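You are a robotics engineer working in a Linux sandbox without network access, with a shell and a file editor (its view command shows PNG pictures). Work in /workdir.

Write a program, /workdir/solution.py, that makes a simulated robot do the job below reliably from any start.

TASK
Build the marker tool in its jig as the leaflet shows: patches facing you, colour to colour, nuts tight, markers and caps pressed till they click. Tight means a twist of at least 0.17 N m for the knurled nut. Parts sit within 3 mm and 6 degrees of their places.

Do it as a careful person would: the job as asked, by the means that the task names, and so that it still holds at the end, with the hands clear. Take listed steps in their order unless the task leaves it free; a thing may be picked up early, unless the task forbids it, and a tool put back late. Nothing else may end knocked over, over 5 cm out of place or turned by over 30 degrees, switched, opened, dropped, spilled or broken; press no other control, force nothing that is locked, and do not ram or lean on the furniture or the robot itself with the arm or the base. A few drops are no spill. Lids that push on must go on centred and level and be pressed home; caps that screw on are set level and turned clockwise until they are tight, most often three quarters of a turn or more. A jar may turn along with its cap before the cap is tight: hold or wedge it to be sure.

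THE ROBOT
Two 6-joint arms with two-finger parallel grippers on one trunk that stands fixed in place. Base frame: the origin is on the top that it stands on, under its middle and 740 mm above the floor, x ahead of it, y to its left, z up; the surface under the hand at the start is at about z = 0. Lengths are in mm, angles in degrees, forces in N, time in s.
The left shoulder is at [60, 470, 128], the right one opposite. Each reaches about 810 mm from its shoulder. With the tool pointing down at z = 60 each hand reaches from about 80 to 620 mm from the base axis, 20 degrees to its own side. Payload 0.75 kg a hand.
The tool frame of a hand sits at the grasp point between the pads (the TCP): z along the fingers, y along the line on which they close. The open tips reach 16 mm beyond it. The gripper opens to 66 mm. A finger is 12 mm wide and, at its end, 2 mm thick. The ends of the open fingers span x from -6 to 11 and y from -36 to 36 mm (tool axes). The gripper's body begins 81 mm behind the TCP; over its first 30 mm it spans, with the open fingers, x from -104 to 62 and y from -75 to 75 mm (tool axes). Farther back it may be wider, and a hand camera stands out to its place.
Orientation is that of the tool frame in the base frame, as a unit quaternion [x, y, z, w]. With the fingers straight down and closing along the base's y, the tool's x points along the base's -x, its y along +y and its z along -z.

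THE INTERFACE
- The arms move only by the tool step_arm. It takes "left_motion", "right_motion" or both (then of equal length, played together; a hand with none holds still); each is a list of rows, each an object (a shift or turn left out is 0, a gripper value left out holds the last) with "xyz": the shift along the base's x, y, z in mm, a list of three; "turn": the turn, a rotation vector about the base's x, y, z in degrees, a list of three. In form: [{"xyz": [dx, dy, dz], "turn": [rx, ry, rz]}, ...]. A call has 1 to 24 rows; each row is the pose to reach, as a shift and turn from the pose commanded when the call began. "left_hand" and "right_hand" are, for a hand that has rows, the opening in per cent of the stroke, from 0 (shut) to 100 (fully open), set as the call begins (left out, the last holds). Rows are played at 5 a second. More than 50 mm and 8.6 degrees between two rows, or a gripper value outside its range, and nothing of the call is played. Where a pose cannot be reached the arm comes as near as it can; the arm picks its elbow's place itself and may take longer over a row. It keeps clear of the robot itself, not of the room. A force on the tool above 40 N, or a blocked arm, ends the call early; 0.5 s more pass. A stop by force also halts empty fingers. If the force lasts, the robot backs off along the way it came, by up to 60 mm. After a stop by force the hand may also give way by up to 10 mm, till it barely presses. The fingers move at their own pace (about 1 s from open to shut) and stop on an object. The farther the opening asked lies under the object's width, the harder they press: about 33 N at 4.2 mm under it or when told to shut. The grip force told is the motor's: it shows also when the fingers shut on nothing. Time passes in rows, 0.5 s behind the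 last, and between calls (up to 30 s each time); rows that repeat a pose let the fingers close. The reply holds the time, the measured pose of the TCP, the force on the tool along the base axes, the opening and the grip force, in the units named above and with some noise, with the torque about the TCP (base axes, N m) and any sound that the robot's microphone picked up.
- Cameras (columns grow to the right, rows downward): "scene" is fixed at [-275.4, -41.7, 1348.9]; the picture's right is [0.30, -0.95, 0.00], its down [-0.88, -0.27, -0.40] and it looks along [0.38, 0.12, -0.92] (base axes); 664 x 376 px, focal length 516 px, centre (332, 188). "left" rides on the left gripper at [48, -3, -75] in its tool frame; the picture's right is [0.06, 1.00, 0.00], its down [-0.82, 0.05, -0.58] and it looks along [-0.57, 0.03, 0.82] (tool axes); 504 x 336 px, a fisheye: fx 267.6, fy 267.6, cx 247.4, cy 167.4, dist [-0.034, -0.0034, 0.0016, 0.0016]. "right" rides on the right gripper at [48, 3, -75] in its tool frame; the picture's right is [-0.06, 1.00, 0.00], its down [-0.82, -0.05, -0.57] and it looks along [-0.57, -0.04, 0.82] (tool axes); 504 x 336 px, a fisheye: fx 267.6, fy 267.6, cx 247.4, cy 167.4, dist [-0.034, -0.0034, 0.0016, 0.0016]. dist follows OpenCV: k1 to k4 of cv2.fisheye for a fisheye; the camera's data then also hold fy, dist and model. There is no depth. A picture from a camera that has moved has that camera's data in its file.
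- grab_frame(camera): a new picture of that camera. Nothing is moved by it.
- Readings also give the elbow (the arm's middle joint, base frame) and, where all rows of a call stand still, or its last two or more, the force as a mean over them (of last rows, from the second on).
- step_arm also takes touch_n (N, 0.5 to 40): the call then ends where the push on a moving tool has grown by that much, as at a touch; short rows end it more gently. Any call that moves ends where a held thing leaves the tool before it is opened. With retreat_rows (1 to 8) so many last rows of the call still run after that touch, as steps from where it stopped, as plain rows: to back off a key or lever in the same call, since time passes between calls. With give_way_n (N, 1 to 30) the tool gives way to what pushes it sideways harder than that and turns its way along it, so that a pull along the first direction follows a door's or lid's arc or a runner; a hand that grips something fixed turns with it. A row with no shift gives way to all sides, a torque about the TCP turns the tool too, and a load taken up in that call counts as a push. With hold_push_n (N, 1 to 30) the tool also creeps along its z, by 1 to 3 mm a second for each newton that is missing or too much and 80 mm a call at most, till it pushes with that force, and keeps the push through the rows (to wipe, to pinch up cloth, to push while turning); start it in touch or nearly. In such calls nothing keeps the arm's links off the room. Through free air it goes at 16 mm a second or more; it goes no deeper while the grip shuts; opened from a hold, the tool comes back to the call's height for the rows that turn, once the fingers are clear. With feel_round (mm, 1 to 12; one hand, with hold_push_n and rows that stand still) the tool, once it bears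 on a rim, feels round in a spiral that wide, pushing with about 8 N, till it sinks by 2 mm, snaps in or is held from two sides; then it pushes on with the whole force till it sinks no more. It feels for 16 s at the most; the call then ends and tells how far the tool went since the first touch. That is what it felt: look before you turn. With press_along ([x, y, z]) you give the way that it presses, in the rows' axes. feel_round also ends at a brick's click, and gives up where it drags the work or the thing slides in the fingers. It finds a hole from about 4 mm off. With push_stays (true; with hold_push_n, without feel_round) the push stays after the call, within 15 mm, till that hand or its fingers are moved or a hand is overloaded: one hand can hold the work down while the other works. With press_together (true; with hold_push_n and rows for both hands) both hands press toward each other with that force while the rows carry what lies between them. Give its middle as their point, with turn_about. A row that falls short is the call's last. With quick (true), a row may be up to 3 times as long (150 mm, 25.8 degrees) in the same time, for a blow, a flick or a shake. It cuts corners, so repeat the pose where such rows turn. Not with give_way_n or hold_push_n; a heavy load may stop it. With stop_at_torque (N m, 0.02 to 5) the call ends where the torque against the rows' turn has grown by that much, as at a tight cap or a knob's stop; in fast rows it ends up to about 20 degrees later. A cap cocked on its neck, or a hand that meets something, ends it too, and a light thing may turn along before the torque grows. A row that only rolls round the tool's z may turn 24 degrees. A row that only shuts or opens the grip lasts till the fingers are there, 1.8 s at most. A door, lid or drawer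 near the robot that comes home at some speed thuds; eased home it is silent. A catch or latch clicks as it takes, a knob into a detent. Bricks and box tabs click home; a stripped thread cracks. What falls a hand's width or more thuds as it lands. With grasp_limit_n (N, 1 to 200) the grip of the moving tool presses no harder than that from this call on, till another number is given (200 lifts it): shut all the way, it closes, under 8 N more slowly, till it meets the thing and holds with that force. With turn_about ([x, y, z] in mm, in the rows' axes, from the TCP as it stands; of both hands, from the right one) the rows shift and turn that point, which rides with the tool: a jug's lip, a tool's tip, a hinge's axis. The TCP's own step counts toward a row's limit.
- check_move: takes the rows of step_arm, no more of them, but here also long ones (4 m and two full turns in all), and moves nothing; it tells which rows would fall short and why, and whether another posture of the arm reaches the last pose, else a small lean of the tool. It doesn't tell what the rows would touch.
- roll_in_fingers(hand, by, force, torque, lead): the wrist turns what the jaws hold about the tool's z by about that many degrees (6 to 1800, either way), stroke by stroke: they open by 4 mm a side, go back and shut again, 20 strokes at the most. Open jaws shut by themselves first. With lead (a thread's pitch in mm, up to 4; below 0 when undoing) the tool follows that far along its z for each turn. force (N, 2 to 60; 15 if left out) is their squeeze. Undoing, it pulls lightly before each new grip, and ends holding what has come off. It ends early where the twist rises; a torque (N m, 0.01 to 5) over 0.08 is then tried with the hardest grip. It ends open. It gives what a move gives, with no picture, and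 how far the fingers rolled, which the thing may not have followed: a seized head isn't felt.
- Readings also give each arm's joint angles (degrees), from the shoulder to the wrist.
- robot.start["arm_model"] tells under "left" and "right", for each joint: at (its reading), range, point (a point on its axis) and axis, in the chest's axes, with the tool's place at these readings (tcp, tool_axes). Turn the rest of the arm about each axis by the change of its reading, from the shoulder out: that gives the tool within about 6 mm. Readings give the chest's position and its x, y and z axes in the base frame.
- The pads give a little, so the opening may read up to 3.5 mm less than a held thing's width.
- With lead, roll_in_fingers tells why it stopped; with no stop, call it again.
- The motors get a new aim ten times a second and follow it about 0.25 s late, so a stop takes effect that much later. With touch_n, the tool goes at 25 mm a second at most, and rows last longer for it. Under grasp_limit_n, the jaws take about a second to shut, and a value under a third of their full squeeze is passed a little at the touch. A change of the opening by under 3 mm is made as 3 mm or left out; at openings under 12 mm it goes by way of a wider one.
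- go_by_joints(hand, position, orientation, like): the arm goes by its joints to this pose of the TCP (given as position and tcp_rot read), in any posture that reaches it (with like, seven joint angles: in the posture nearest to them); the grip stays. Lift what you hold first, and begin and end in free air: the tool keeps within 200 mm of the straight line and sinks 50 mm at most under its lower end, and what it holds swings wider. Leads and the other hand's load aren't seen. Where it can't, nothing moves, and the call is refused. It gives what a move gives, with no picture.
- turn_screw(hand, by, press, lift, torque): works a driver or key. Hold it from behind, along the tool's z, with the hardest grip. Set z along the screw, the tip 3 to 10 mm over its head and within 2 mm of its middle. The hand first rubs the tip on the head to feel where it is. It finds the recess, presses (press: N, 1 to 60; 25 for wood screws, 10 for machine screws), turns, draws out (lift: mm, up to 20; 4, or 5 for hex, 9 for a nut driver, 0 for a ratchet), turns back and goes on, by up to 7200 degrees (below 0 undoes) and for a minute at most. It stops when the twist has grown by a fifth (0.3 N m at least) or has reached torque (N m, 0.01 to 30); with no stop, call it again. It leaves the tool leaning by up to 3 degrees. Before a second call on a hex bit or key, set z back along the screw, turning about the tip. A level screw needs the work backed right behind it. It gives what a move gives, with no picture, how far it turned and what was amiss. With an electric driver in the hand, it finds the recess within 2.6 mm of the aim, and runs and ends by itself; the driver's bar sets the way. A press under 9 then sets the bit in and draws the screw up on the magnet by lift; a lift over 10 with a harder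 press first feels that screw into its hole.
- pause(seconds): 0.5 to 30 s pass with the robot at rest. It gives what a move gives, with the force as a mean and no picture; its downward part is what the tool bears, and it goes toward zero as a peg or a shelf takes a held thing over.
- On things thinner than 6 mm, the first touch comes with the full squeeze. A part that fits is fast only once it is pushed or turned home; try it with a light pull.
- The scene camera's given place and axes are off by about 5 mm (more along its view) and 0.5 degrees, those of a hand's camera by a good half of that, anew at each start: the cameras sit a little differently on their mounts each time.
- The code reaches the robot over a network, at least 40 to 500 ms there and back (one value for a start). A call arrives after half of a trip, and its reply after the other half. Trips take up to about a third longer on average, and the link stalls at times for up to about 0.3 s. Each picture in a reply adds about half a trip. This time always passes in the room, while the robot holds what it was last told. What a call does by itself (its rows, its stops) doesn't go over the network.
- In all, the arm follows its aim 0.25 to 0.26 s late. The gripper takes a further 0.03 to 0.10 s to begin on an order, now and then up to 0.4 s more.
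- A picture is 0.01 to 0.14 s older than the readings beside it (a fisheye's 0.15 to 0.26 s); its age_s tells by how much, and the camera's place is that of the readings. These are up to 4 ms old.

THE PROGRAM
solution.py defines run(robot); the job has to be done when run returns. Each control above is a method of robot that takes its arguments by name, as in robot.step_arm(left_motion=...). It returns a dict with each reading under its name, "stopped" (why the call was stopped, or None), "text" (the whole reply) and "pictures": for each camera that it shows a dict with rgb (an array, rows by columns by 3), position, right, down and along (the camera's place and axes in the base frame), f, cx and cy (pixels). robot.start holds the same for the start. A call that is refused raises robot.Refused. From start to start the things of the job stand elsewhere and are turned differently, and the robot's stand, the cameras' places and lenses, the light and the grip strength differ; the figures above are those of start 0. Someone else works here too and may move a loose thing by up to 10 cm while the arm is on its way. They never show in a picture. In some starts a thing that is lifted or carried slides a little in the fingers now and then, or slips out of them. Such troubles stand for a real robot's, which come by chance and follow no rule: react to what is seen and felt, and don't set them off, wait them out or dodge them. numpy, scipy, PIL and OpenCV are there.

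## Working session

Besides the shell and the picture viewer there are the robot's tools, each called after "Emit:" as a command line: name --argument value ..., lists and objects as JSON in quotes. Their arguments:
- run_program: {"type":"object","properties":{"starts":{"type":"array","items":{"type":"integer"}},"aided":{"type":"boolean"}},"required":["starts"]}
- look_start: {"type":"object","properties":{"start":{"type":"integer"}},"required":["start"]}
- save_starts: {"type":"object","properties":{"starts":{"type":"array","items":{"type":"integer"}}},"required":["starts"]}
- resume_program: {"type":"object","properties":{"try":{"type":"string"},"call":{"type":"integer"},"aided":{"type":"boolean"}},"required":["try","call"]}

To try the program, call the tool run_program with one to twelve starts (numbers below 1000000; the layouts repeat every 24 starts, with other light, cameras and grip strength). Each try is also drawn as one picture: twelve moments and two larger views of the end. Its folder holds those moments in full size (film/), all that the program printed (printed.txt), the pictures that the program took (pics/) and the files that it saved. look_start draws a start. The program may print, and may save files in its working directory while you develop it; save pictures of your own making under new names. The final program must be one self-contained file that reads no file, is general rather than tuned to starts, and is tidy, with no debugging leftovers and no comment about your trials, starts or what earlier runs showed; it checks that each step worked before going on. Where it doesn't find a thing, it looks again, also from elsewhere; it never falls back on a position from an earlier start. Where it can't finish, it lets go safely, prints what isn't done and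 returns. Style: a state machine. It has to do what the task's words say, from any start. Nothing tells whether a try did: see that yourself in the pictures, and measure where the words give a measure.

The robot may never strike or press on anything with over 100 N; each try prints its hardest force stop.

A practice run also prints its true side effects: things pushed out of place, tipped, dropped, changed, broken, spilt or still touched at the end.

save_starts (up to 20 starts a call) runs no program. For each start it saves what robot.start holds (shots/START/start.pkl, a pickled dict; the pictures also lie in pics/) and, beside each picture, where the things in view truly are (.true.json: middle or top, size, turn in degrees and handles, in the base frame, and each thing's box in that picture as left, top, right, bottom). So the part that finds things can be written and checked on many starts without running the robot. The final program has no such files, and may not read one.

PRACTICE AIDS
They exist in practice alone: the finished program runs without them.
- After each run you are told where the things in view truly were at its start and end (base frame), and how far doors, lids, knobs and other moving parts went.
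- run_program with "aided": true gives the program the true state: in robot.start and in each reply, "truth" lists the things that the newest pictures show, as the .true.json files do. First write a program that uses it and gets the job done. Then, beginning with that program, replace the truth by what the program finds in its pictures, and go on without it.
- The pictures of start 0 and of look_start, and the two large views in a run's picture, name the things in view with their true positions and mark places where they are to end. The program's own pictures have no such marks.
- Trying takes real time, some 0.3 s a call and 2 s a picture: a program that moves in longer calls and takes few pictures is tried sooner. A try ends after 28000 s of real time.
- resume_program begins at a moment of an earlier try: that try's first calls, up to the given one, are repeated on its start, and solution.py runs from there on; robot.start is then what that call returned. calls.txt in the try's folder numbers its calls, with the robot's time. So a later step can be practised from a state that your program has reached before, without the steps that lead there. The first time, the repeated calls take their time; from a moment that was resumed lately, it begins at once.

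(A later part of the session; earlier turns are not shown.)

```bash
cd /workdir; cat src/m_job.py
```

```text
# ------------------------------------------------------------------- the job

# For each kind: its height in the housing when let go; how far above that it enters, is first looked at and is
# carried; and how often it is tried in one grip.
Fit = collections.namedtuple("Fit", "height entry look rise tries")
FITS = {"housing": Fit(0, 10, 26, 90, 6), "spring": Fit(64.5, 15.5, 31.5, 45, 1), "plunger": Fit(46.5, 33.5, 49.5, 65, 4),
        "plate": Fit(80, 18, 34, 50, 6), "nut": Fit(90, 8, 24, 40, 4), "marker": Fit(56, 40, 56, 65, math.inf),
        "cap": Fit(142, 20, 46, 60, 4)}
FASTENED = ("nut", "marker", "cap")
MOST_TROUBLES = 9
# Where a part is tried after it has caught, along the line of sight and across it.
RETRIES = ((0, 0), (0, 0), (-1, 0), (1, 0), (-0.4, 0.7), (0.4, -0.7), (-1.9, 0), (1.9, 0), (-0.7, -0.7), (0.7, 0.7))
NEARER = {"spring": 0.5, "plunger": 0.3}  # how much nearer to the camera a bore is aimed at than it is seen


class Step:
    """A part, and where along the housing it belongs."""

    def __init__(self, part, x=0.0):
        self.part, self.x = part, x
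        self.done = self.let_in = self.lost = False
        self.troubles = self.catches = self.put_off = 0
        self.blanks = []


class Job:
    """The state machine. Each state is a method that returns the next one."""

    def __init__(self, robot):
        self.cell = cell = Cell(robot)
        self.room = cell.room
        coloured = lambda kind: [Step(cell.add(kind, None, colour), x) for colour, x in zip(COLOURS, BORES)][::-1]
        self.steps = ([Step(cell.add("housing", None))] + [Step(cell.add("spring", None), x) for x in BORES]
                      + coloured("plunger") + [Step(cell.add("plate", None))]
                      + [Step(cell.add("nut", None), x) for x in STUDS] + coloured("marker") + coloured("cap"))
        self.step, self.housing = self.steps[0], self.steps[0].part
        self.hand = self.trouble = None
        self.aside = False

    def run(self):
        state = self.survey
        for _ in range(60 * len(self.steps)):
            try:
                state = state()
            except (Trouble, self.cell.robot.Refused) as trouble:
                print(f"trouble: {trouble}")
                self.trouble, state = trouble, self.recover
            if state is None:
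                break
        undone = [str(step.part) for step in self.steps if not step.done]
        print("not done: " + ", ".join(undone) if undone else "the marker tool is built")

    @property
    def part(self):
        return self.step.part

    @property
    def goal(self):
        frame = self.housing.T if self.steps[0].done else self.cell.jig.T @ pose(SEAT * EZ)
        return frame @ pose((self.step.x, 0, FITS[self.part.kind].height))

    @property
    def anchor(self):
        """The thing that takes the part. Under the plate too little of the housing shows, so a nut goes by the jig."""
        if self.part.kind in ("housing", "nut"):
            return self.cell.jig
        kind = {"marker": "plunger", "cap": "marker"}.get(self.part.kind, "housing")
        return next(s.part for s in self.steps if s.part.kind == kind and s.part.colour in (None, self.part.colour))

    def survey(self):
        parts = [step.part for step in self.steps]
        self.cell.survey()
        self.cell.detect(parts, self.cell.views)
        print([str(s.part) for s in self.steps if s.part.T is None])  # DEV
        self.cell.fill_rack([part for part in parts if part.kind == "marker"])
        return self.choose

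    def choose(self):
        self.hand = None
        _keep(self.cell.robot, self, str(self.step and self.step.part))  # DEV
        pending = [step for step in self.steps if not step.done]
        if not pending:
            return self.finish
        pending.sort(key=lambda step: (list(FITS).index(step.part.kind), step.put_off))
        unseen = [step for step in pending if step.part.T is None and step.troubles < 2]
        in_the_way = [step for step in pending[1:] if pending[0].part is self.housing and self.on_jig(step.part)]
        self.step = (unseen + in_the_way + pending)[0]
        self.aside = self.step is not pending[0]
        if _STOP(self): return None  # DEV
        return self.search if self.step.lost or self.part.T is None else self.inspect

    def is_at_goal(self, aside, above):
        """Whether the part stands within some way of its place's axis, and no more than some way above it."""
        off = self.part.T[:3, 3] - self.goal[:3, 3]
        return not self.aside and norm(off[:2]) < aside and -10 < off[2] < above and not is_lying(self.part.T)

    def on_jig(self, part):
        return part.T is not None and np.all(np.abs(place(inverse(self.cell.jig.T), part.middle)[:2]) < (105, 50))

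    def search(self):
        """Looks for the part round where it was last seen, then all over the bench for all that is missing."""
        cell, part, step = self.cell, self.part, self.step
        if part.T is not None:
            x, y, _ = point = part.middle * (1, 1, 0)
            out = azimuth(point - cell.arm_for(point).shoulder)
            views = cell.look_at(point, out + np.array([-80, -25, 25, 80]), 230, self.room.things)
            cell.detect([part], views, (x - 140, x + 140, y - 140, y + 140), step.blanks)
        if part.T is None:
            missing = [s.part for s in self.steps if not s.done and s.part.T is None]
            cell.detect(missing, cell.comb(), blanks=step.blanks)
        if part.T is None:
            step.troubles += 1
            raise Trouble(f"the {part} was not found")
        print("  found", part, part.middle)  # DEV
        step.lost = False
        return self.choose

    def inspect(self):
        """Looks closely at a spring, which shows faintly, and at the ends of a part that lies."""
        cell, part, others = self.cell, self.part, self.room.standing(self.part)
        point = np.r_[part.middle[:2], support(others, part.middle[:2])]
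        if part.kind == "spring":
            out = azimuth(point - cell.arm_for(point).shoulder)
            views = cell.look_at(part.middle, (out - 50, out + 50), skip=[part], slant=22)
        elif is_lying(part.T):
            views = [view for z, look in ((0, 0), (2 * part.shape.middle[2], 180)) for view in
                     cell.look_at(place(part.T, z * EZ), [azimuth(part.axis) + look], skip=[part], slant=22)]
        else:
            return self.plan
        if part.kind in ("spring", "nut"):
            found, sure = best_reading(views, (part.kind,), None, others, point)
            T = found.T
        else:
            T, sure = refit(part, views, others)
        print("  inspect", part, place(T, part.shape.middle), T[:3, 2], len(views), round(sure, 2))  # DEV
        if sure < 0.4:
            self.step.blanks += [part.middle] * (part.kind == "spring")
            raise Lost(f"the {part} is not where it was thought to be")
        part.T = T
        if part.kind in ("plunger", "cap") and open_end_lead(part, views, others) < 0:
            part.T = end_for_end(part)
        return self.plan

    def plan(self):
        """Plans to bring the part to its place or, failing that, to where the left arm can get at it."""
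        cell, part, rise = self.cell, self.part, FITS[self.part.kind].rise
        self.room.cramped = False
        plan = None if self.aside else plan_fit(self.room, cell.left, part, self.goal, rise)
        peers = [step for step in self.steps if step.part.kind == part.kind and not step.done]
        if plan is None and part.kind == "marker" and not self.aside and self.step.put_off < len(peers) - 1:
            self.step.put_off += 1
            return self.choose
        self.aside = plan is None
        arms = sorted(cell.arms, key=lambda arm: norm(part.middle - arm.shoulder))
        for self.room.cramped, tilt, arm in itertools.product((False, True), resting_tilts(part), arms):
            plan = plan or plan_aside(self.room, arm, cell.left, part, self.goal, rise, tilt)
        if plan is None:
            self.step.put_off += 1
            raise Trouble(f"there is no way to take the {part}")
        print(part, plan.arm.side, "aside" * self.aside, "cost %.1f lean %.0f" % (plan.cost, angle_between(plan.grasp.hold[:3, 2], -EZ)), plan.opening, plan.release)  # DEV
        self.hand = Hand(cell, part, plan)
        return self.pick

    def pick(self):
        self.hand.pick()
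        if self.part.kind in FASTENED and self.is_at_goal(3, 7):
            self.hand.resume()
            return self.screw if self.part.kind == "nut" else self.press
        self.hand.lift()
        return self.set_aside if self.aside else self.fit

    def set_aside(self):
        self.hand.set_down()
        return self.choose

    def put_back(self):
        """A part may turn in the fingers where it catches, so in time it is taken anew."""
        self.hand.put_back()
        return self.choose

    def fit(self):
        hand, kind = self.hand, self.part.kind
        _, entry, look, rise, _ = FITS[kind]
        stations = [look * EZ, (entry + 4) * EZ]
        if kind == "plate":  # it hides the housing from straight above
            stations.insert(0, look * EZ - 45 * self.housing.T[:3, 1])
        offset = np.subtract(RETRIES[self.step.catches % len(RETRIES)], (NEARER.get(kind, 0), 0))
        hand.carry(rise)
        hand.align(stations, self.anchor, offset)
        if hand.setbacks and hand.turned > 5 and kind != "marker":
            hand.withdraw(rise)
            return self.put_back
        if _STOP(self, "aligned"): return None  # DEV
        if kind == "housing":
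            hand.enter(entry, 7)
            hand.sink(-3)
        elif kind == "nut":
            hand.start_thread(-np.sign(self.step.x) * self.housing.T[:3, 0])
            return self.screw
        else:
            hand.insert(entry, 4 * (kind in FASTENED))
        return self.press if kind in FASTENED else self.let_go

    def press(self):
        if not self.hand.press():
            self.hand.release()
            raise Trouble(f"the {self.part} did not click")
        return self.let_go

    def screw(self):
        self.hand.screw()
        return self.let_go

    def let_go(self):
        self.step.let_in = True
        self.hand.release()
        return self.check

    def check(self):
        """Makes sure by sight that the part is in its place."""
        cell, part, step = self.cell, self.part, self.step
        self.hand = None
        if part.kind == "spring":
            return self.check_spring
        goal, others = self.goal, self.room.standing(part)
        part.T = max(spins_of(part, goal), key=lambda T: np.trace(T[:3, :3].T @ part.T[:3, :3]))
        views = [] if part is self.housing else [cell.picture(cell.left)]
        for looks in ((-50, 50), (-90, 0)) if part is self.housing else ((), (-50, 50)):
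            views += cell.look_at(part.middle + 10 * EZ, looks, 170, self.room.things, 22)
            for view in views:
                view.set_pose(inverse(cell.drift([view])) @ view.T)
            T, share = seated_pose(part, views, others)
            print("  check", twist_between(part.T, T), round(share, 2))  # DEV
            off = T[:3, 3] - goal[:3, 3]
            seated = norm(off[:2]) < 2.8 and -5 < off[2] < 2.8 and angle_between(T[:3, 2], goal[:3, 2]) < 4
            if share > 0.3 and seated and (step.let_in or part.kind not in FASTENED):
                part.T = flat_pose(*T[:2, 3], SEAT, yaw_of(T)) if part is self.housing else part.T
                step.done = cell.loaded = True
                return self.choose
        step.let_in = False
        if share > 0.3:
            part.T = T
            raise Trouble(f"the {part} is not seated")
        raise Lost(f"the {part} is not in its place")

    def check_spring(self):
        """Looks for the wire in the bore. In deep shade none shows; then it must have been let go inside."""
        cell, mouth = self.cell, self.housing.T @ pose((self.step.x, 0, HOUSING_TOP))
        seen = glints_in(mouth, cell.picture(cell.left))
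        for look in (-60, 10, 80):
            seen = seen or any(glints_in(mouth, view) for view in cell.look_at(mouth[:3, 3], [look], 150, self.room.things, -12))
        print("  glints", seen)  # DEV
        if not seen and not self.step.let_in:
            raise Lost("the spring is not in its bore")
        self.part.T, self.step.done = None, True
        return self.choose

    def recover(self):
        """Gets the hand clear, and goes on from what it holds."""
        step, hand, caught = self.step, self.hand, isinstance(self.trouble, Caught)
        step.catches += caught
        step.troubles += not caught or step.catches > len(RETRIES)
        if step.troubles > MOST_TROUBLES:
            return {1: self.give_up, 2: self.give_up, 3: self.finish}.get(step.troubles - MOST_TROUBLES)
        if self.cell.jig is None:
            return self.survey
        taken = hand is not None and hand.taken is not None
        if hand is not None and not taken:
            self.room.shunned.append(hand.plan.source @ inverse(hand.plan.grasp.hold))
        if hand is not None and hand.withdraw(FITS[self.part.kind].rise):
            hand.setbacks += 1 if caught else 2
            if hand.setbacks >= FITS[self.part.kind].tries:
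                return self.put_back
            return self.set_aside if self.aside else self.fit
        if taken and self.is_at_goal(30, 90):
            return self.check
        step.lost = taken or isinstance(self.trouble, Lost)
        if step.lost and self.part.T is not None:
            self.part.T = shifted(self.part.T, (10 - place(self.part.T, self.part.shape.rims)[:, 2].min()) * EZ)
        return self.choose

    def give_up(self):
        """Puts back a part that is still in the hand."""
        hand = self.hand
        if hand is not None and hand.withdraw(FITS[self.part.kind].rise):
            hand.put_back()
        return self.finish

    def finish(self):
        for arm in self.cell.arms:
            self.cell.park(arm)
        return None


def run(robot):
    Job(robot).run()
```

```bash
cd /workdir; cat src/h_find.py
```

```text
# ------------------------------------------------------------ finding things

BENCH = (0.0, 620.0, -290.0, 660.0)


class Chart:
    """A grid over a part of the bench, onto which the views are laid at a chosen height."""

    def __init__(self, views, bounds=BENCH, step=2.0):
        self.views, self.step = views, step
        self.xy = np.stack(np.meshgrid(np.arange(*bounds[:2], step), np.arange(*bounds[2:], step), indexing="ij"), -1)
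        self.fields = {}

    def points(self, z):
        return np.dstack([self.xy, z + np.zeros(self.xy.shape[:2])])

    def laid(self, z, others=()):
        """For each view, its pixel under each cell, and how much it counts there."""
        points = self.points(z)
        for view in self.views:
            weight = np.clip((560 - np.linalg.norm(points - view.eye, axis=-1)) / 260, 0, 1)
            uv = np.zeros(self.xy.shape, np.float32)
            uv[weight > 0], seen = in_sight(view, points[weight > 0], others)
            weight[weight > 0] *= seen
            yield view, uv, weight.astype(np.float32)

    def edges(self, z):
        """The edges at a height, as vectors of twice their direction."""
        if z not in self.fields:
            total, count = 0.0, 0.7
            for view, uv, weight in self.laid(z):
                image = np.log(cv2.GaussianBlur(sample(view.rgb, uv).astype(np.float32), (0, 0), 0.7) + 12)
                gx, gy = (cv2.Sobel(image, -1, *order) / 8 for order in ((0, 1), (1, 0)))
                field = np.dstack([(gx * gx - gy * gy).sum(2), 2 * (gx * gy).sum(2)])
                weight = cv2.erode(weight, np.ones((5, 5)))
                total += field * (weight / (np.hypot(field[..., 0], field[..., 1]) + 0.004))[..., None]
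                count += weight
            self.fields[z] = cv2.GaussianBlur(total / count[..., None], (0, 0), 0.8)
        return self.fields[z]

    def peaks(self, score, count, apart):
        """The cells of the best scores that lie some way apart."""
        score, found = score.copy(), []
        for _ in range(count):
            cell = np.unravel_index(score.argmax(), score.shape)
            found.append(cell)
            score[np.linalg.norm(self.xy - self.xy[cell], axis=-1) < apart] = -np.inf
        return found

    def likely_poses(self, shape, base, levels, yaws, count=3):
        """Upright poses at which a shape's level edges best match those of the chart."""
        half, scores = int(shape.radius / self.step + norm(shape.middle[:2]) / self.step) + 2, []
        for yaw in yaws:
            score = 0.0
            for level in levels:
                edges = shape.edges[(np.abs(shape.edges[:, 2] - level) < 0.1) & (np.abs(shape.edges[:, 5]) < 0.1)]
                at = np.rint(edges[:, :3] @ about(2, yaw).T / self.step).astype(int) + half
                twice = 2 * (np.arctan2(edges[:, 4], edges[:, 3]) + math.radians(yaw + 90))
                for k, part in enumerate((np.cos(twice), np.sin(twice))):
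                    kernel = np.zeros((2 * half + 1,) * 2, np.float32)
                    np.add.at(kernel, (at[:, 0], at[:, 1]), part)
                    score += cv2.filter2D(self.edges(base + level)[..., k], -1, kernel, borderType=cv2.BORDER_CONSTANT)
            scores.append(score)
        best = np.argmax(scores, axis=0)
        return [flat_pose(*self.xy[c], base, yaws[best[c]]) for c in self.peaks(np.max(scores, axis=0), count, 25)]


def nearest_views(views, point, count=7, others=()):
    """The closest views that have a point in sight."""
    around = point + np.array([(0, 0, 0), (25, 0, 0), (-25, 0, 0), (0, 25, 0), (0, -25, 0)])
    seeing = [v for v in views if norm(v.eye - point) < 520 and in_sight(v, around, others)[1].sum() > 1]
    return sorted(seeing, key=lambda v: norm(v.eye - point))[:count]


LEVELS = {"jig": (10, 84.5), "marker rack": (8.5, 40.5), "plate rack": (8,), "housing": (80,), "plate": (10,)}


def find_big(kind, chart, others, bases=(0.0,), yaws=range(0, 360, 4)):
    """The best pose of an upright thing with straight edges, and the share of its edges found."""
    shape, fits = SHAPES[kind], []
    for base in bases:
        for T in chart.likely_poses(shape, base, LEVELS[kind], yaws):
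            views = nearest_views(chart.views, place(T, shape.middle))
            for turned in (T, T @ flat_pose(0, 0, 0, 180)) if kind in ("housing", "plate rack") else (T,):
                turned = shifted(turned, place(T, shape.middle) - place(turned, shape.middle))
                fits.append(fit_edges(shape, turned, views, (4, 4, 4, 1, 1, 3), others))
    return max(fits, key=lambda fit: fit[1])


# Colours are log(R / G), log(B / G), counted from a neutral grey.
HUES = {"orange": (0.64, -0.77), "purple": (0.44, 0.9), "teal": (-1.0, 0.05)}
MAT_COLOUR = np.array([-0.18, 0.15])


def chroma(view):
    if "chroma" not in view.cache:
        light = np.log(cv2.GaussianBlur(view.rgb.astype(np.float32), (0, 0), 0.8) + 3)
        view.cache["chroma"] = light[..., ::2] - light[..., 1:2]
    return view.cache["chroma"] - view.arm.cast


def balance_colours(arm, views):
    """Takes a camera's colour cast from the mat, which fills most of the bench."""
    points, arm.cast = Chart([], (80, 460, -200, 560), 12).points(0).reshape(-1, 3), np.zeros(2, np.float32)
    seen = [sample(chroma(v), uv[ok]) for v in views if v.arm is arm for uv, ok in [in_sight(v, points)]]
    arm.cast = (np.median(np.vstack(seen), axis=0) - MAT_COLOUR).astype(np.float32)


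def evidence(view, colour):
    """From 0 to 1, how much each pixel looks like a colour or, with none, like a spring's thin wire."""
    if ("evidence", colour) not in view.cache:
        if colour:
            a, b = HUES[colour]
            along, off = chroma(view) @ np.float32((a, b)), np.abs(chroma(view) @ np.float32((-b, a)))
            value = (along - 1.1 * np.maximum(off - 0.08, 0) - 0.22) / 0.2
        else:
            smooth = cv2.GaussianBlur(view.rgb, (0, 0), 0.8).astype(np.float32)
            plain = cv2.GaussianBlur(cv2.medianBlur(view.rgb, 9), (0, 0), 0.8).astype(np.float32)
            fine = cv2.GaussianBlur(np.linalg.norm(smooth - plain, axis=2), (0, 0), 0.8)
            value = np.maximum(fine / np.median(fine[open_mask(view) > 0]) - 1.3, 0) / 4
            value = cv2.morphologyEx(value, cv2.MORPH_CLOSE, cv2.getStructuringElement(cv2.MORPH_ELLIPSE, (5, 5)))
        view.cache["evidence", colour] = np.clip(value, 0, 1 if colour else 9).astype(np.float32)
    return view.cache["evidence", colour]


def own_evidence(view, thing, colour):
    """A mask of the pixels where a known thing itself shows a colour or fine lines."""
    mask = np.zeros(view.rgb.shape[:2], np.uint8)
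    if thing.kind == "housing" or thing.kind in ROUND and colour in (None, thing.colour):
        points = patch(BORES[COLOURS.index(colour)])[:, :3] if colour and thing.kind == "housing" else thing.shape.rims
        hull = cv2.convexHull(view.project(place(thing.T, points)).astype(np.int32))
        cv2.polylines(cv2.fillConvexPoly(mask, hull, 1), [hull], True, 1, 5)
    elif colour is None:
        for u, v in edge_samples(view, thing.shape, thing.T, spacing=2)[1]:
            cv2.circle(mask, (round(u), round(v)), 3, 1, -1)
    return mask > 0


def unexplained(view, colour, others):
    """The pixels where the known things give no evidence of their own."""
    mask = open_mask(view) > 0
    for thing in others:
        if thing.kind in SHAPES and angle_between(thing.middle - view.eye, view.T[:3, 2]) < 85:
            key = "own", thing.kind, thing.T.tobytes(), colour
            if key not in view.cache:
                view.cache[key] = np.nonzero(own_evidence(view, thing, colour))
            mask[view.cache[key]] = False
    return mask.astype(np.float32)


BORE_RINGS = np.array([ring(z, 8)[::3, :3] for z in (0, 30)])


class Blob:
    """The evidence for a small part round one place, against which its outline is tried."""

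    def __init__(self, views, colour, others, point, size):
        self.layers = []
        for view in views:
            far = norm(point - view.eye)
            grid = np.stack(np.meshgrid(np.arange(0, 504, 4), np.arange(0, 336, 4)), -1) + 1.5
            off = np.linalg.norm(grid - view.project(point), axis=-1)
            near = off < 1.3 * size * view.f / far + 6
            seen = near.astype(np.float32)
            seen[near] = in_sight(view, view.eye + view.rays(grid[near]) * (far - 16), others)[1]
            seen = (cv2.resize(seen, view.rgb.shape[1::-1]) > 0.7) * unexplained(view, colour, others)
            value = evidence(view, colour)
            if colour is None:
                core = cv2.resize((off < 11 * view.f / far).astype(np.float32), view.rgb.shape[1::-1]) * seen > 0.5
                value = np.minimum(value / max(np.percentile(value[core], 40), 0.5), 1) if core.any() else value
            both = np.dstack([((2.6 if colour else 2) * value - 1) * seen, seen]) * (far / view.f) ** 2
            self.layers.append((view, np.cumsum(both, axis=1, dtype=np.float32)))

    def score(self, shape, T):
        hollow = self.measure(place(T, BORE_RINGS), True) if shape.clear else (0, 0)
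        return self.measure(place(T, shape.rims))[0] - hollow[0]

    def measure(self, points, through=False):
        """The evidence inside the points' outline (or through two rings), less that against, and the area seen."""
        total = np.zeros(2)
        for view, sums in self.layers:
            uv = view.project(points).astype(np.float32)
            if through:
                area, uv = cv2.intersectConvexConvex(*map(cv2.convexHull, uv))
                if area < 4:
                    continue
            hull = cv2.convexHull(uv)[:, 0]
            hull = np.vstack([hull, hull[:1]])
            run = np.r_[0, np.cumsum(np.hypot(*np.diff(hull, axis=0).T))]
            at = np.linspace(0, run[-1], 161)
            u, v = np.interp(at, run, hull[:, 0]), np.interp(at, run, hull[:, 1])
            total += (v[2::2] - v[:-2:2]) @ sample(sums, np.c_[np.clip(u[1::2] - 0.5, 0, 503), v[1::2]])
        return total

    def climb(self, shape, T, moves, scales=(3, 1.5, 0.7)):
        """Moves a pose by the given twists while its score grows."""
        best = self.score(shape, T)
        for scale in scales:
            for _ in range(5):
                before = best
                for move in np.vstack([moves, -moves]):
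                    new = twisted(T, scale * move, place(T, shape.middle))
                    score = self.score(shape, new)
                    if score > best:
                        T, best = new, score
                if best == before:
                    break
        return T, best

    def contrast(self, shape, T):
        """How much more evidence there is inside the outline than round it, from 0 to about 1."""
        points = place(T, shape.rims)
        middle = place(T, shape.middle)
        inner, outer = self.measure(points), self.measure(points + 9 * unit(points - middle))
        around = (outer[0] - inner[0] - 50) / (outer[1] - inner[1] + 100)
        if shape.clear:
            inner -= self.measure(place(T, BORE_RINGS), True)
        return (min(inner[0] / (inner[1] + 100), 1) - around) / 2


def support(things, xy):
    """The height of what a small part would rest on."""
    points = np.concatenate([xy, np.full(np.shape(xy)[:-1] + (1,), 4.0)], -1)
    height = np.zeros(points.shape[:-1])
    for thing in things:
        if thing.kind in ("jig", "marker rack", "plate rack"):
            height = np.where(thing.distance(points) < 1, thing.shape.boxes[0, 2, 1], height)
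    return height


def is_lying(T):
    return abs(T[2, 2]) < 0.7


def is_upended(T):
    return T[2, 2] <= -0.7


def lying_pose(shape, point, yaw):
    """A round part lying on a point with its z axis along a heading."""
    R = np.c_[-EZ, heading(yaw + 90), heading(yaw)]
    return pose(point + EZ * shape.rounds[:, 4].max() - R @ shape.middle, R)


SLIDES, SPIN = np.eye(6)[:2], np.eye(6)[5:] * 3


def refit(thing, views, others, slack=3.0):
    """A resting part's pose as the views show it, and how sure it is that it is there (above 0.4: it is)."""
    shape, T, lying = thing.shape, thing.T, is_lying(thing.T)
    under = support(others, (thing.middle + np.outer((-1, 0, 1), thing.axis) * (shape.radius + 4))[:, :2])
    level = thing.kind in ROUND and (not lying or np.ptp(under) == 0 and thing.kind != "nut")
    if level and lying:
        T = lying_pose(shape, np.r_[thing.middle[:2], under[1]], azimuth(thing.axis))
    if thing.kind == "spring":
        blob = Blob(views, None, others, thing.middle, 45)
        T, _ = blob.climb(shape, T, np.vstack([SLIDES, SPIN]) if lying else SLIDES, (2, 1, 0.4))
        return T, blob.contrast(shape, T)
    tilt, rise = 0.5 if level else 4.0, 0.25 if thing.kind == "nut" else 0.7
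    T, share = fit_edges(shape, T, views, (slack, slack, rise, tilt, tilt, slack), others, (6, 4, 3, 2, 1.5, 1, 1))
    if thing.kind == "nut":
        return T, min(share * 1.3, nut_likeness(T, views, others))
    return T, min(share * 1.3, 1.5 * colour_shown(thing, T, views, others) if thing.colour else 1)


def held_part(view, thing, hold, point):
    """A thing's pose in the hand, where it may have slid down or turned about a point, and how sure that is."""
    if thing.kind == "spring":
        return held_spring(view, hold)

    def fit(slid, spread, reaches):
        T = shifted(view.tool @ hold, -slid * EZ)
        return fit_edges(thing.shape, T, [view], spread, (), reaches, view.tool[:3, :3], point)

    def merit(fit):
        shift = place(fit[0], point) - place(view.tool @ hold, point)
        turn = angle_between(fit[0][:3, 2], (view.tool @ hold)[:3, 2])
        return fit[1] + 0.08 * (fit is fits[0]) - 0.015 * norm(shift[:2]) - 0.04 * max(shift[2], 0) - 0.014 * turn

    fits = [fit(0, (0.4, 0.4, 0.5, 1, 0.6, 1), (4, 3, 2, 1.5, 1, 1))]
    fits += [fit(slid, (1.5, 0.4, 1.5, 1, turn, 1), (8, 5, 3, 2, 1.5, 1, 1)) for slid in (0, 4, 9) for turn in (0.6, 4)]
    T, share = max(fits, key=merit)
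    return inverse(view.tool) @ T, share


def held_spring(view, hold):
    """Shifts a helix sideways onto the wire, which is warmer in colour than what lies behind it."""
    rgb, wire = cv2.GaussianBlur(view.rgb.astype(np.float32), (0, 0), 0.9), spring_wire()
    red, blue = np.exp(-view.arm.cast)
    warmth = rgb @ np.float32((red, 0.15, -blue)) / (cv2.GaussianBlur(rgb[..., 1], (0, 0), 8) + 10)
    moved = lambda x: hold @ pose((x[0], x[1], 0))

    def misfit(x):
        uv, seen = in_sight(view, place(view.tool @ moved(x), wire @ about(2, 20 * x[2])))
        aside = 1.8 * unit(np.gradient(uv, axis=0)[:, ::-1] * (1, -1))
        ridge = np.array([2, -1, -1]) @ sample(warmth, [uv, uv + aside, uv - aside])
        return 0.025 * norm(x[:2]) ** 2 - 30 * (np.clip(ridge, -0.12, 0.12) * seen).mean()

    starts = sorted(np.array(list(itertools.product(np.arange(-1.5, 2, 0.5), (0,), range(18)))), key=misfit)
    simplex = np.vstack([np.zeros(3), 0.4 * np.eye(3)])
    best = min((minimize(misfit, x, method="Nelder-Mead", options={"initial_simplex": x + simplex, "maxfev": 100})
                for x in starts[:4]), key=lambda fit: fit.fun)
    return moved(best.x), -best.fun


def anchor_pose(thing, T, views, others):
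    """The pose of a thing that takes a part, from views along one line that have it near T.

    A marker's tip has play, and shows so nearly from the side that its distance can't be told from its height.
    """
    axes, tip = about(2, azimuth(thing.middle - views[-1].eye)), thing.kind == "marker"
    if tip:
        spread, shifts = (0.3, 1.5, 2.5), itertools.product((0,), (0, -2.2, 2.2), (0, 3.5))
    else:
        spread, shifts = (0.7, 0.7, 0.5), [np.zeros(3)] + [1.5 * heading(a) for a in range(0, 360, 60)]
    fits = [fit_edges(thing.shape, shifted(T, axes @ shift), views, (*spread, 0.1, 0.1, 0.2), others, axes=axes)
            for shift in shifts]
    found, share = max(fits, key=lambda fit: fit[1] - 0.015 * norm((fit[0][:3, 3] - T[:3, 3]) @ axes / spread) ** 2)
    print("  anchor", (found[:3, 3] - T[:3, 3]) @ axes, round(share, 2))  # DEV
    if tip:
        found[2, 3] = T[2, 3]
    return found if share > 0.2 else T


def seated_pose(thing, views, others):
    """The pose of a part that is in its place or stands proud of it, and the share of its edges found."""
    spread = (0.5, 0.5, 3, 0.4, 0.4, 0.4) if thing.kind in ROUND else (2, 2, 3, 2, 2, 2)
    fits = [fit_edges(thing.shape, shifted(thing.T, up * EZ), views, spread, others, (6, 4, 3, 2, 1.5, 1, 1))
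            for up in (0, 5, 10, 16)]
    return max(fits, key=lambda fit: fit[1] + 0.05 * (fit is fits[0]))


def glints_in(mouth, view):
    """Whether a spring's wire shows in the mouth of a bore."""
    uv, seen = in_sight(view, place(mouth, np.vstack([ring(0, r)[:, :3] for r in np.linspace(1, 8, 6)])))
    return seen.mean() > 0.6 and np.percentile(sample(evidence(view, None), uv[seen]), 95) > 1.2


def best_reading(views, kinds, colour, others, point):
    """The part, standing or lying, that best explains the views round a point, and how sure that is."""
    if "nut" in kinds:
        return fallen_nut(views, others, point)
    blob, tried = Blob(views, colour, others, point + 12 * EZ, 70), []
    for kind in kinds:
        shape = SHAPES[kind]
        lying = [lying_pose(shape, point, yaw) for yaw in range(0, 180 if len(shape.rounds) == 1 else 360, 15)]
        for T, moves in ((pose(point), SLIDES), (max(lying, key=lambda T: blob.score(shape, T)), [*SLIDES, *SPIN])):
            T, score = blob.climb(shape, T, np.array(moves), (4, 2, 1))
            tried.append([Thing(kind, shape, T, colour), blob.contrast(shape, T), score])
    most = max(score for _, _, score in tried)
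    for reading in tried:
        if colour and reading[1] > 0.4 and reading[2] > 0.6 * most:
            reading[0].T, reading[1] = refit(reading[0], views, others)
        elif colour:
            reading[1] = 0.0
    return max(tried, key=lambda reading: max(reading[1], 0) * reading[2])[:2]


def find_blobs(chart, kinds, colour, others, count):
    """Things of some kinds where a colour, or wire, stands out; each with its contrast, the best first."""
    floor = support(others, chart.xy)
    total, weights = 0.0, 0.0
    for view, uv, weight in chart.laid(floor + 10, others):
        weight = weight * sample(unexplained(view, colour, others), uv, cv2.INTER_NEAREST)
        spread = lambda image: cv2.GaussianBlur(image, (0, 0), (3 if colour else 5) / chart.step)
        total = total + spread(sample(np.minimum(evidence(view, colour), 1), uv) * weight)
        weights = weights + spread(weight)
    score = total / (weights + 0.5) * (np.min([t.distance(chart.points(floor + 10)) for t in others], axis=0) > 4)
    found = []
    for cell in chart.peaks(score, count, 20):
        point = np.r_[chart.xy[cell], floor[cell]]
        if score[cell] > 0.2 and all(thing.distance(point + 10 * EZ) > 6 for thing, _ in found):
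            thing, contrast = best_reading(nearest_views(chart.views, point + 10 * EZ, 6, others), kinds, colour, others, point)
            if all(norm(thing.middle - other.middle) > 14 for other, _ in found):
                found.append((thing, contrast))
    return sorted(found, key=lambda reading: -reading[1])


def nut_likeness(T, views, others):
    """Near 1 where the views show a grey disc with a dark hole in it."""
    values = []
    for view in views:
        facing = unit(view.eye - T[:3, 3]) @ T[:3, 2]
        z, r = (16, 7.5) if facing > 0 else (0, 5.5)
        uv, seen = in_sight(view, place(T, np.vstack([ring(z, 1.2)[:, :3], ring(z, r)[::4, :3]])), others)
        if seen.all() and abs(facing) > 0.3:
            light, tint = sample(view.rgb, uv).mean(1), np.median(sample(chroma(view), uv[12:]), axis=0)
            hole = np.clip(3 * (1 - np.percentile(light[:12], 25) / np.percentile(light[12:], 20)), 0, 1)
            values.append(hole * (is_lying(T) or norm(tint) < 0.15))
    return sum(values) / (len(values) + 0.3)


def fallen_nut(views, others, point):
    """The nut, on its edge or on either end, that best explains the views round a point, and how sure that is."""
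    shape = SHAPES["nut"]
    poses = [lying_pose(shape, point, yaw) for yaw in range(0, 360, 20)] + [pose(point), pose(point + 16 * EZ, about(0, 180))]
    T, _ = max((fit_edges(shape, T, views, (5, 5, 0.5, 1, 1, 8), others, (8, 6, 4, 3, 2, 1)) for T in poses), key=lambda fit: fit[1])
    nut = Thing("nut", shape, T)
    nut.T, sure = refit(nut, views, others)
    return nut, sure


def find_nuts(chart, others):
    """Nuts standing on the bench or on a base, each with how likely it is, the best first."""
    shape, found = SHAPES["nut"], []
    for base in (0.0, 10.0):
        for T in chart.likely_poses(shape, base, (16,), (0,), 12):
            if abs(support(others, T[:2, 3]) - base) < 3 and min(t.distance(place(T, (0, 0, 12))) for t in others) > 4:
                views = nearest_views(chart.views, T[:3, 3], 6, others)
                T, share = fit_edges(shape, T, views, (3, 3, 1.5, 0.1, 0.1, 0.1), others, (3, 2, 1.5, 1))
                found.append((Thing("nut", shape, T), nut_likeness(T, views, others) * min(share / 0.4, 1)))
    return sorted(found, key=lambda reading: -reading[1])


def patches_match(T, views, others):
    """How well the housing's patches show where they would be at the pose T."""
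    points, total = place(T, [(x, -17.5, 64) for x in BORES]), 0.0
    for view in views:
        uv, seen = in_sight(view, points, [*others, Thing("housing", SHAPES["housing"], T)], -0.3)
        total += seen @ [2 * sample(evidence(view, colour), at[None])[0] - 1 for colour, at in zip(COLOURS, uv)]
    return total


def find_leaflet(bench, points, views, others):
    """The leaflet leans back behind the jig; its print gives most of the scene's points."""
    points = place(inverse(bench), points)
    x, y, z = points[(points[:, 0] > 200) & (points[:, 2] > 5) & (np.abs(points[:, 1]) < 240)].T
    A, usual = np.c_[np.ones(len(x)), y, z], np.array([248, 0, 0.58])
    plane, firm = usual, np.diag([0.01, 400, 25])
    for scale in (20, 10, 5, 3, 2, 2):
        weighted = A.T / (1 + ((x - A @ plane) / scale) ** 2) ** 2
        plane = np.linalg.solve(weighted @ A + firm, weighted @ x + firm @ usual)
    R = about(2, -math.degrees(math.atan(plane[1]))) @ about(1, math.degrees(math.atan(plane[2])))
    sheet, T = Shape([(0, 1, -210, 210, 0, 297)]), bench @ pose((plane[0], 0, 0), R)
    views = sorted(views, key=lambda view: -len(edge_samples(view, sheet, T)[0]))[:6]
    T, _ = max((fit_edges(sheet, T @ pose((0, side, 0)), views, (1, 8, 4, 0.3, 0.3, 0.3), others, (5, 3, 1.5), T[:3, :3])
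                for side in range(-40, 41, 10)), key=lambda fit: fit[1])
    return Thing("leaflet", Shape([(0, 160, -216, 216, 0, 305), (-12, 0, -216, 216, -14, 8)]), T)


def open_end_lead(thing, views, others):
    """Above 0 where the hole of a cap or plunger shows, dark in a lighter rim, at the end at which its pose has it."""
    lead = 0.0
    for view in views:
        T, _ = refit(thing, [view], others)
        eye = place(inverse(T), view.eye)
        on_top = eye[2] > thing.shape.middle[2]
        end = on_top * thing.shape.rounds[:, 3].max() * EZ
        facing, up = unit(eye - end)[2] * (1 if on_top else -1), unit(eye * (1, 1, 0))
        face = place(T, end + np.arange(-1, 1.1)[:, None, None] * up + np.arange(-7, 7.1, 0.2)[:, None] * np.cross(EZ, up))
        uv, seen = in_sight(view, face.reshape(-1, 3), others)
        if facing > 0.2 and seen.all():
            light = np.log(sample(cv2.GaussianBlur(view.rgb, (0, 0), 0.6), uv).max(1) + 3.0).reshape(face.shape[:2])
            rim = np.maximum(light[:, :13], light[:, -13:]).min()
            hollow = min(rim - np.percentile(light[:, 15:-15], 15) - 0.36, 0.5)
            lead += facing * (hollow if on_top != (thing.kind == "cap") else -hollow)
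    return lead


def shows_neck(nut, views, others):
    """Whether the rim of a standing nut's neck shows on its upper end. Only steep views tell."""
    T, _ = refit(Thing("nut", nut.shape, pose(nut.middle - nut.shape.middle)), views, others)
    points, along, clear = place(T, ring(16, 7)[:, :3]), ring(16, 7)[:, 3:] @ T[:3, :3].T, []
    for view in views:
        uv, seen = in_sight(view, points, others)
        normals = unit((view.project(points + 0.1 * along) - uv)[:, ::-1] * (1, -1))
        if seen.sum() > 4 and unit(view.eye - nut.middle)[2] > 0.62:
            clear.append(nearest_edges(view, uv[seen], normals[seen], 2.0)[1].mean())
    return np.mean(clear) > 0.6 if clear else is_upended(nut.T)


def is_reversed(thing, views, others):
    """Whether close views show a cap or a standing nut the other way round than its pose has it."""
    if thing.kind == "nut" and not is_lying(thing.T):
        return shows_neck(thing, views, others) != is_upended(thing.T)
    return thing.kind == "cap" and open_end_lead(thing, views, others) < -0.1


def end_for_end(thing):
    return thing.T @ twisted(pose(), np.r_[0, 0, 0, 180, 0, 0], thing.shape.middle)


def colour_shown(thing, T, views, others):
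    """The share of a round part's coloured body that shows its colour, were it at the pose T."""
    z0, z1, r = max(thing.shape.rounds[:, 2:], key=lambda step: step[1] - step[0])
    points, total, count = np.linspace(z0 + 4, z1 - 4, 12)[:, None] * EZ, 0.0, 0.2
    for view in nearest_views(views, place(T, points[-1]), 6, others):
        toward = unit(place(inverse(T), view.eye) - points[-1]) * (1, 1, 0)
        uv, seen = in_sight(view, place(T, points + 0.8 * r * unit(toward)), others, 3.0)
        total += toward @ toward * sample(evidence(view, thing.colour), uv[seen]).sum()
        count += toward @ toward * seen.sum()
    return total / count
```

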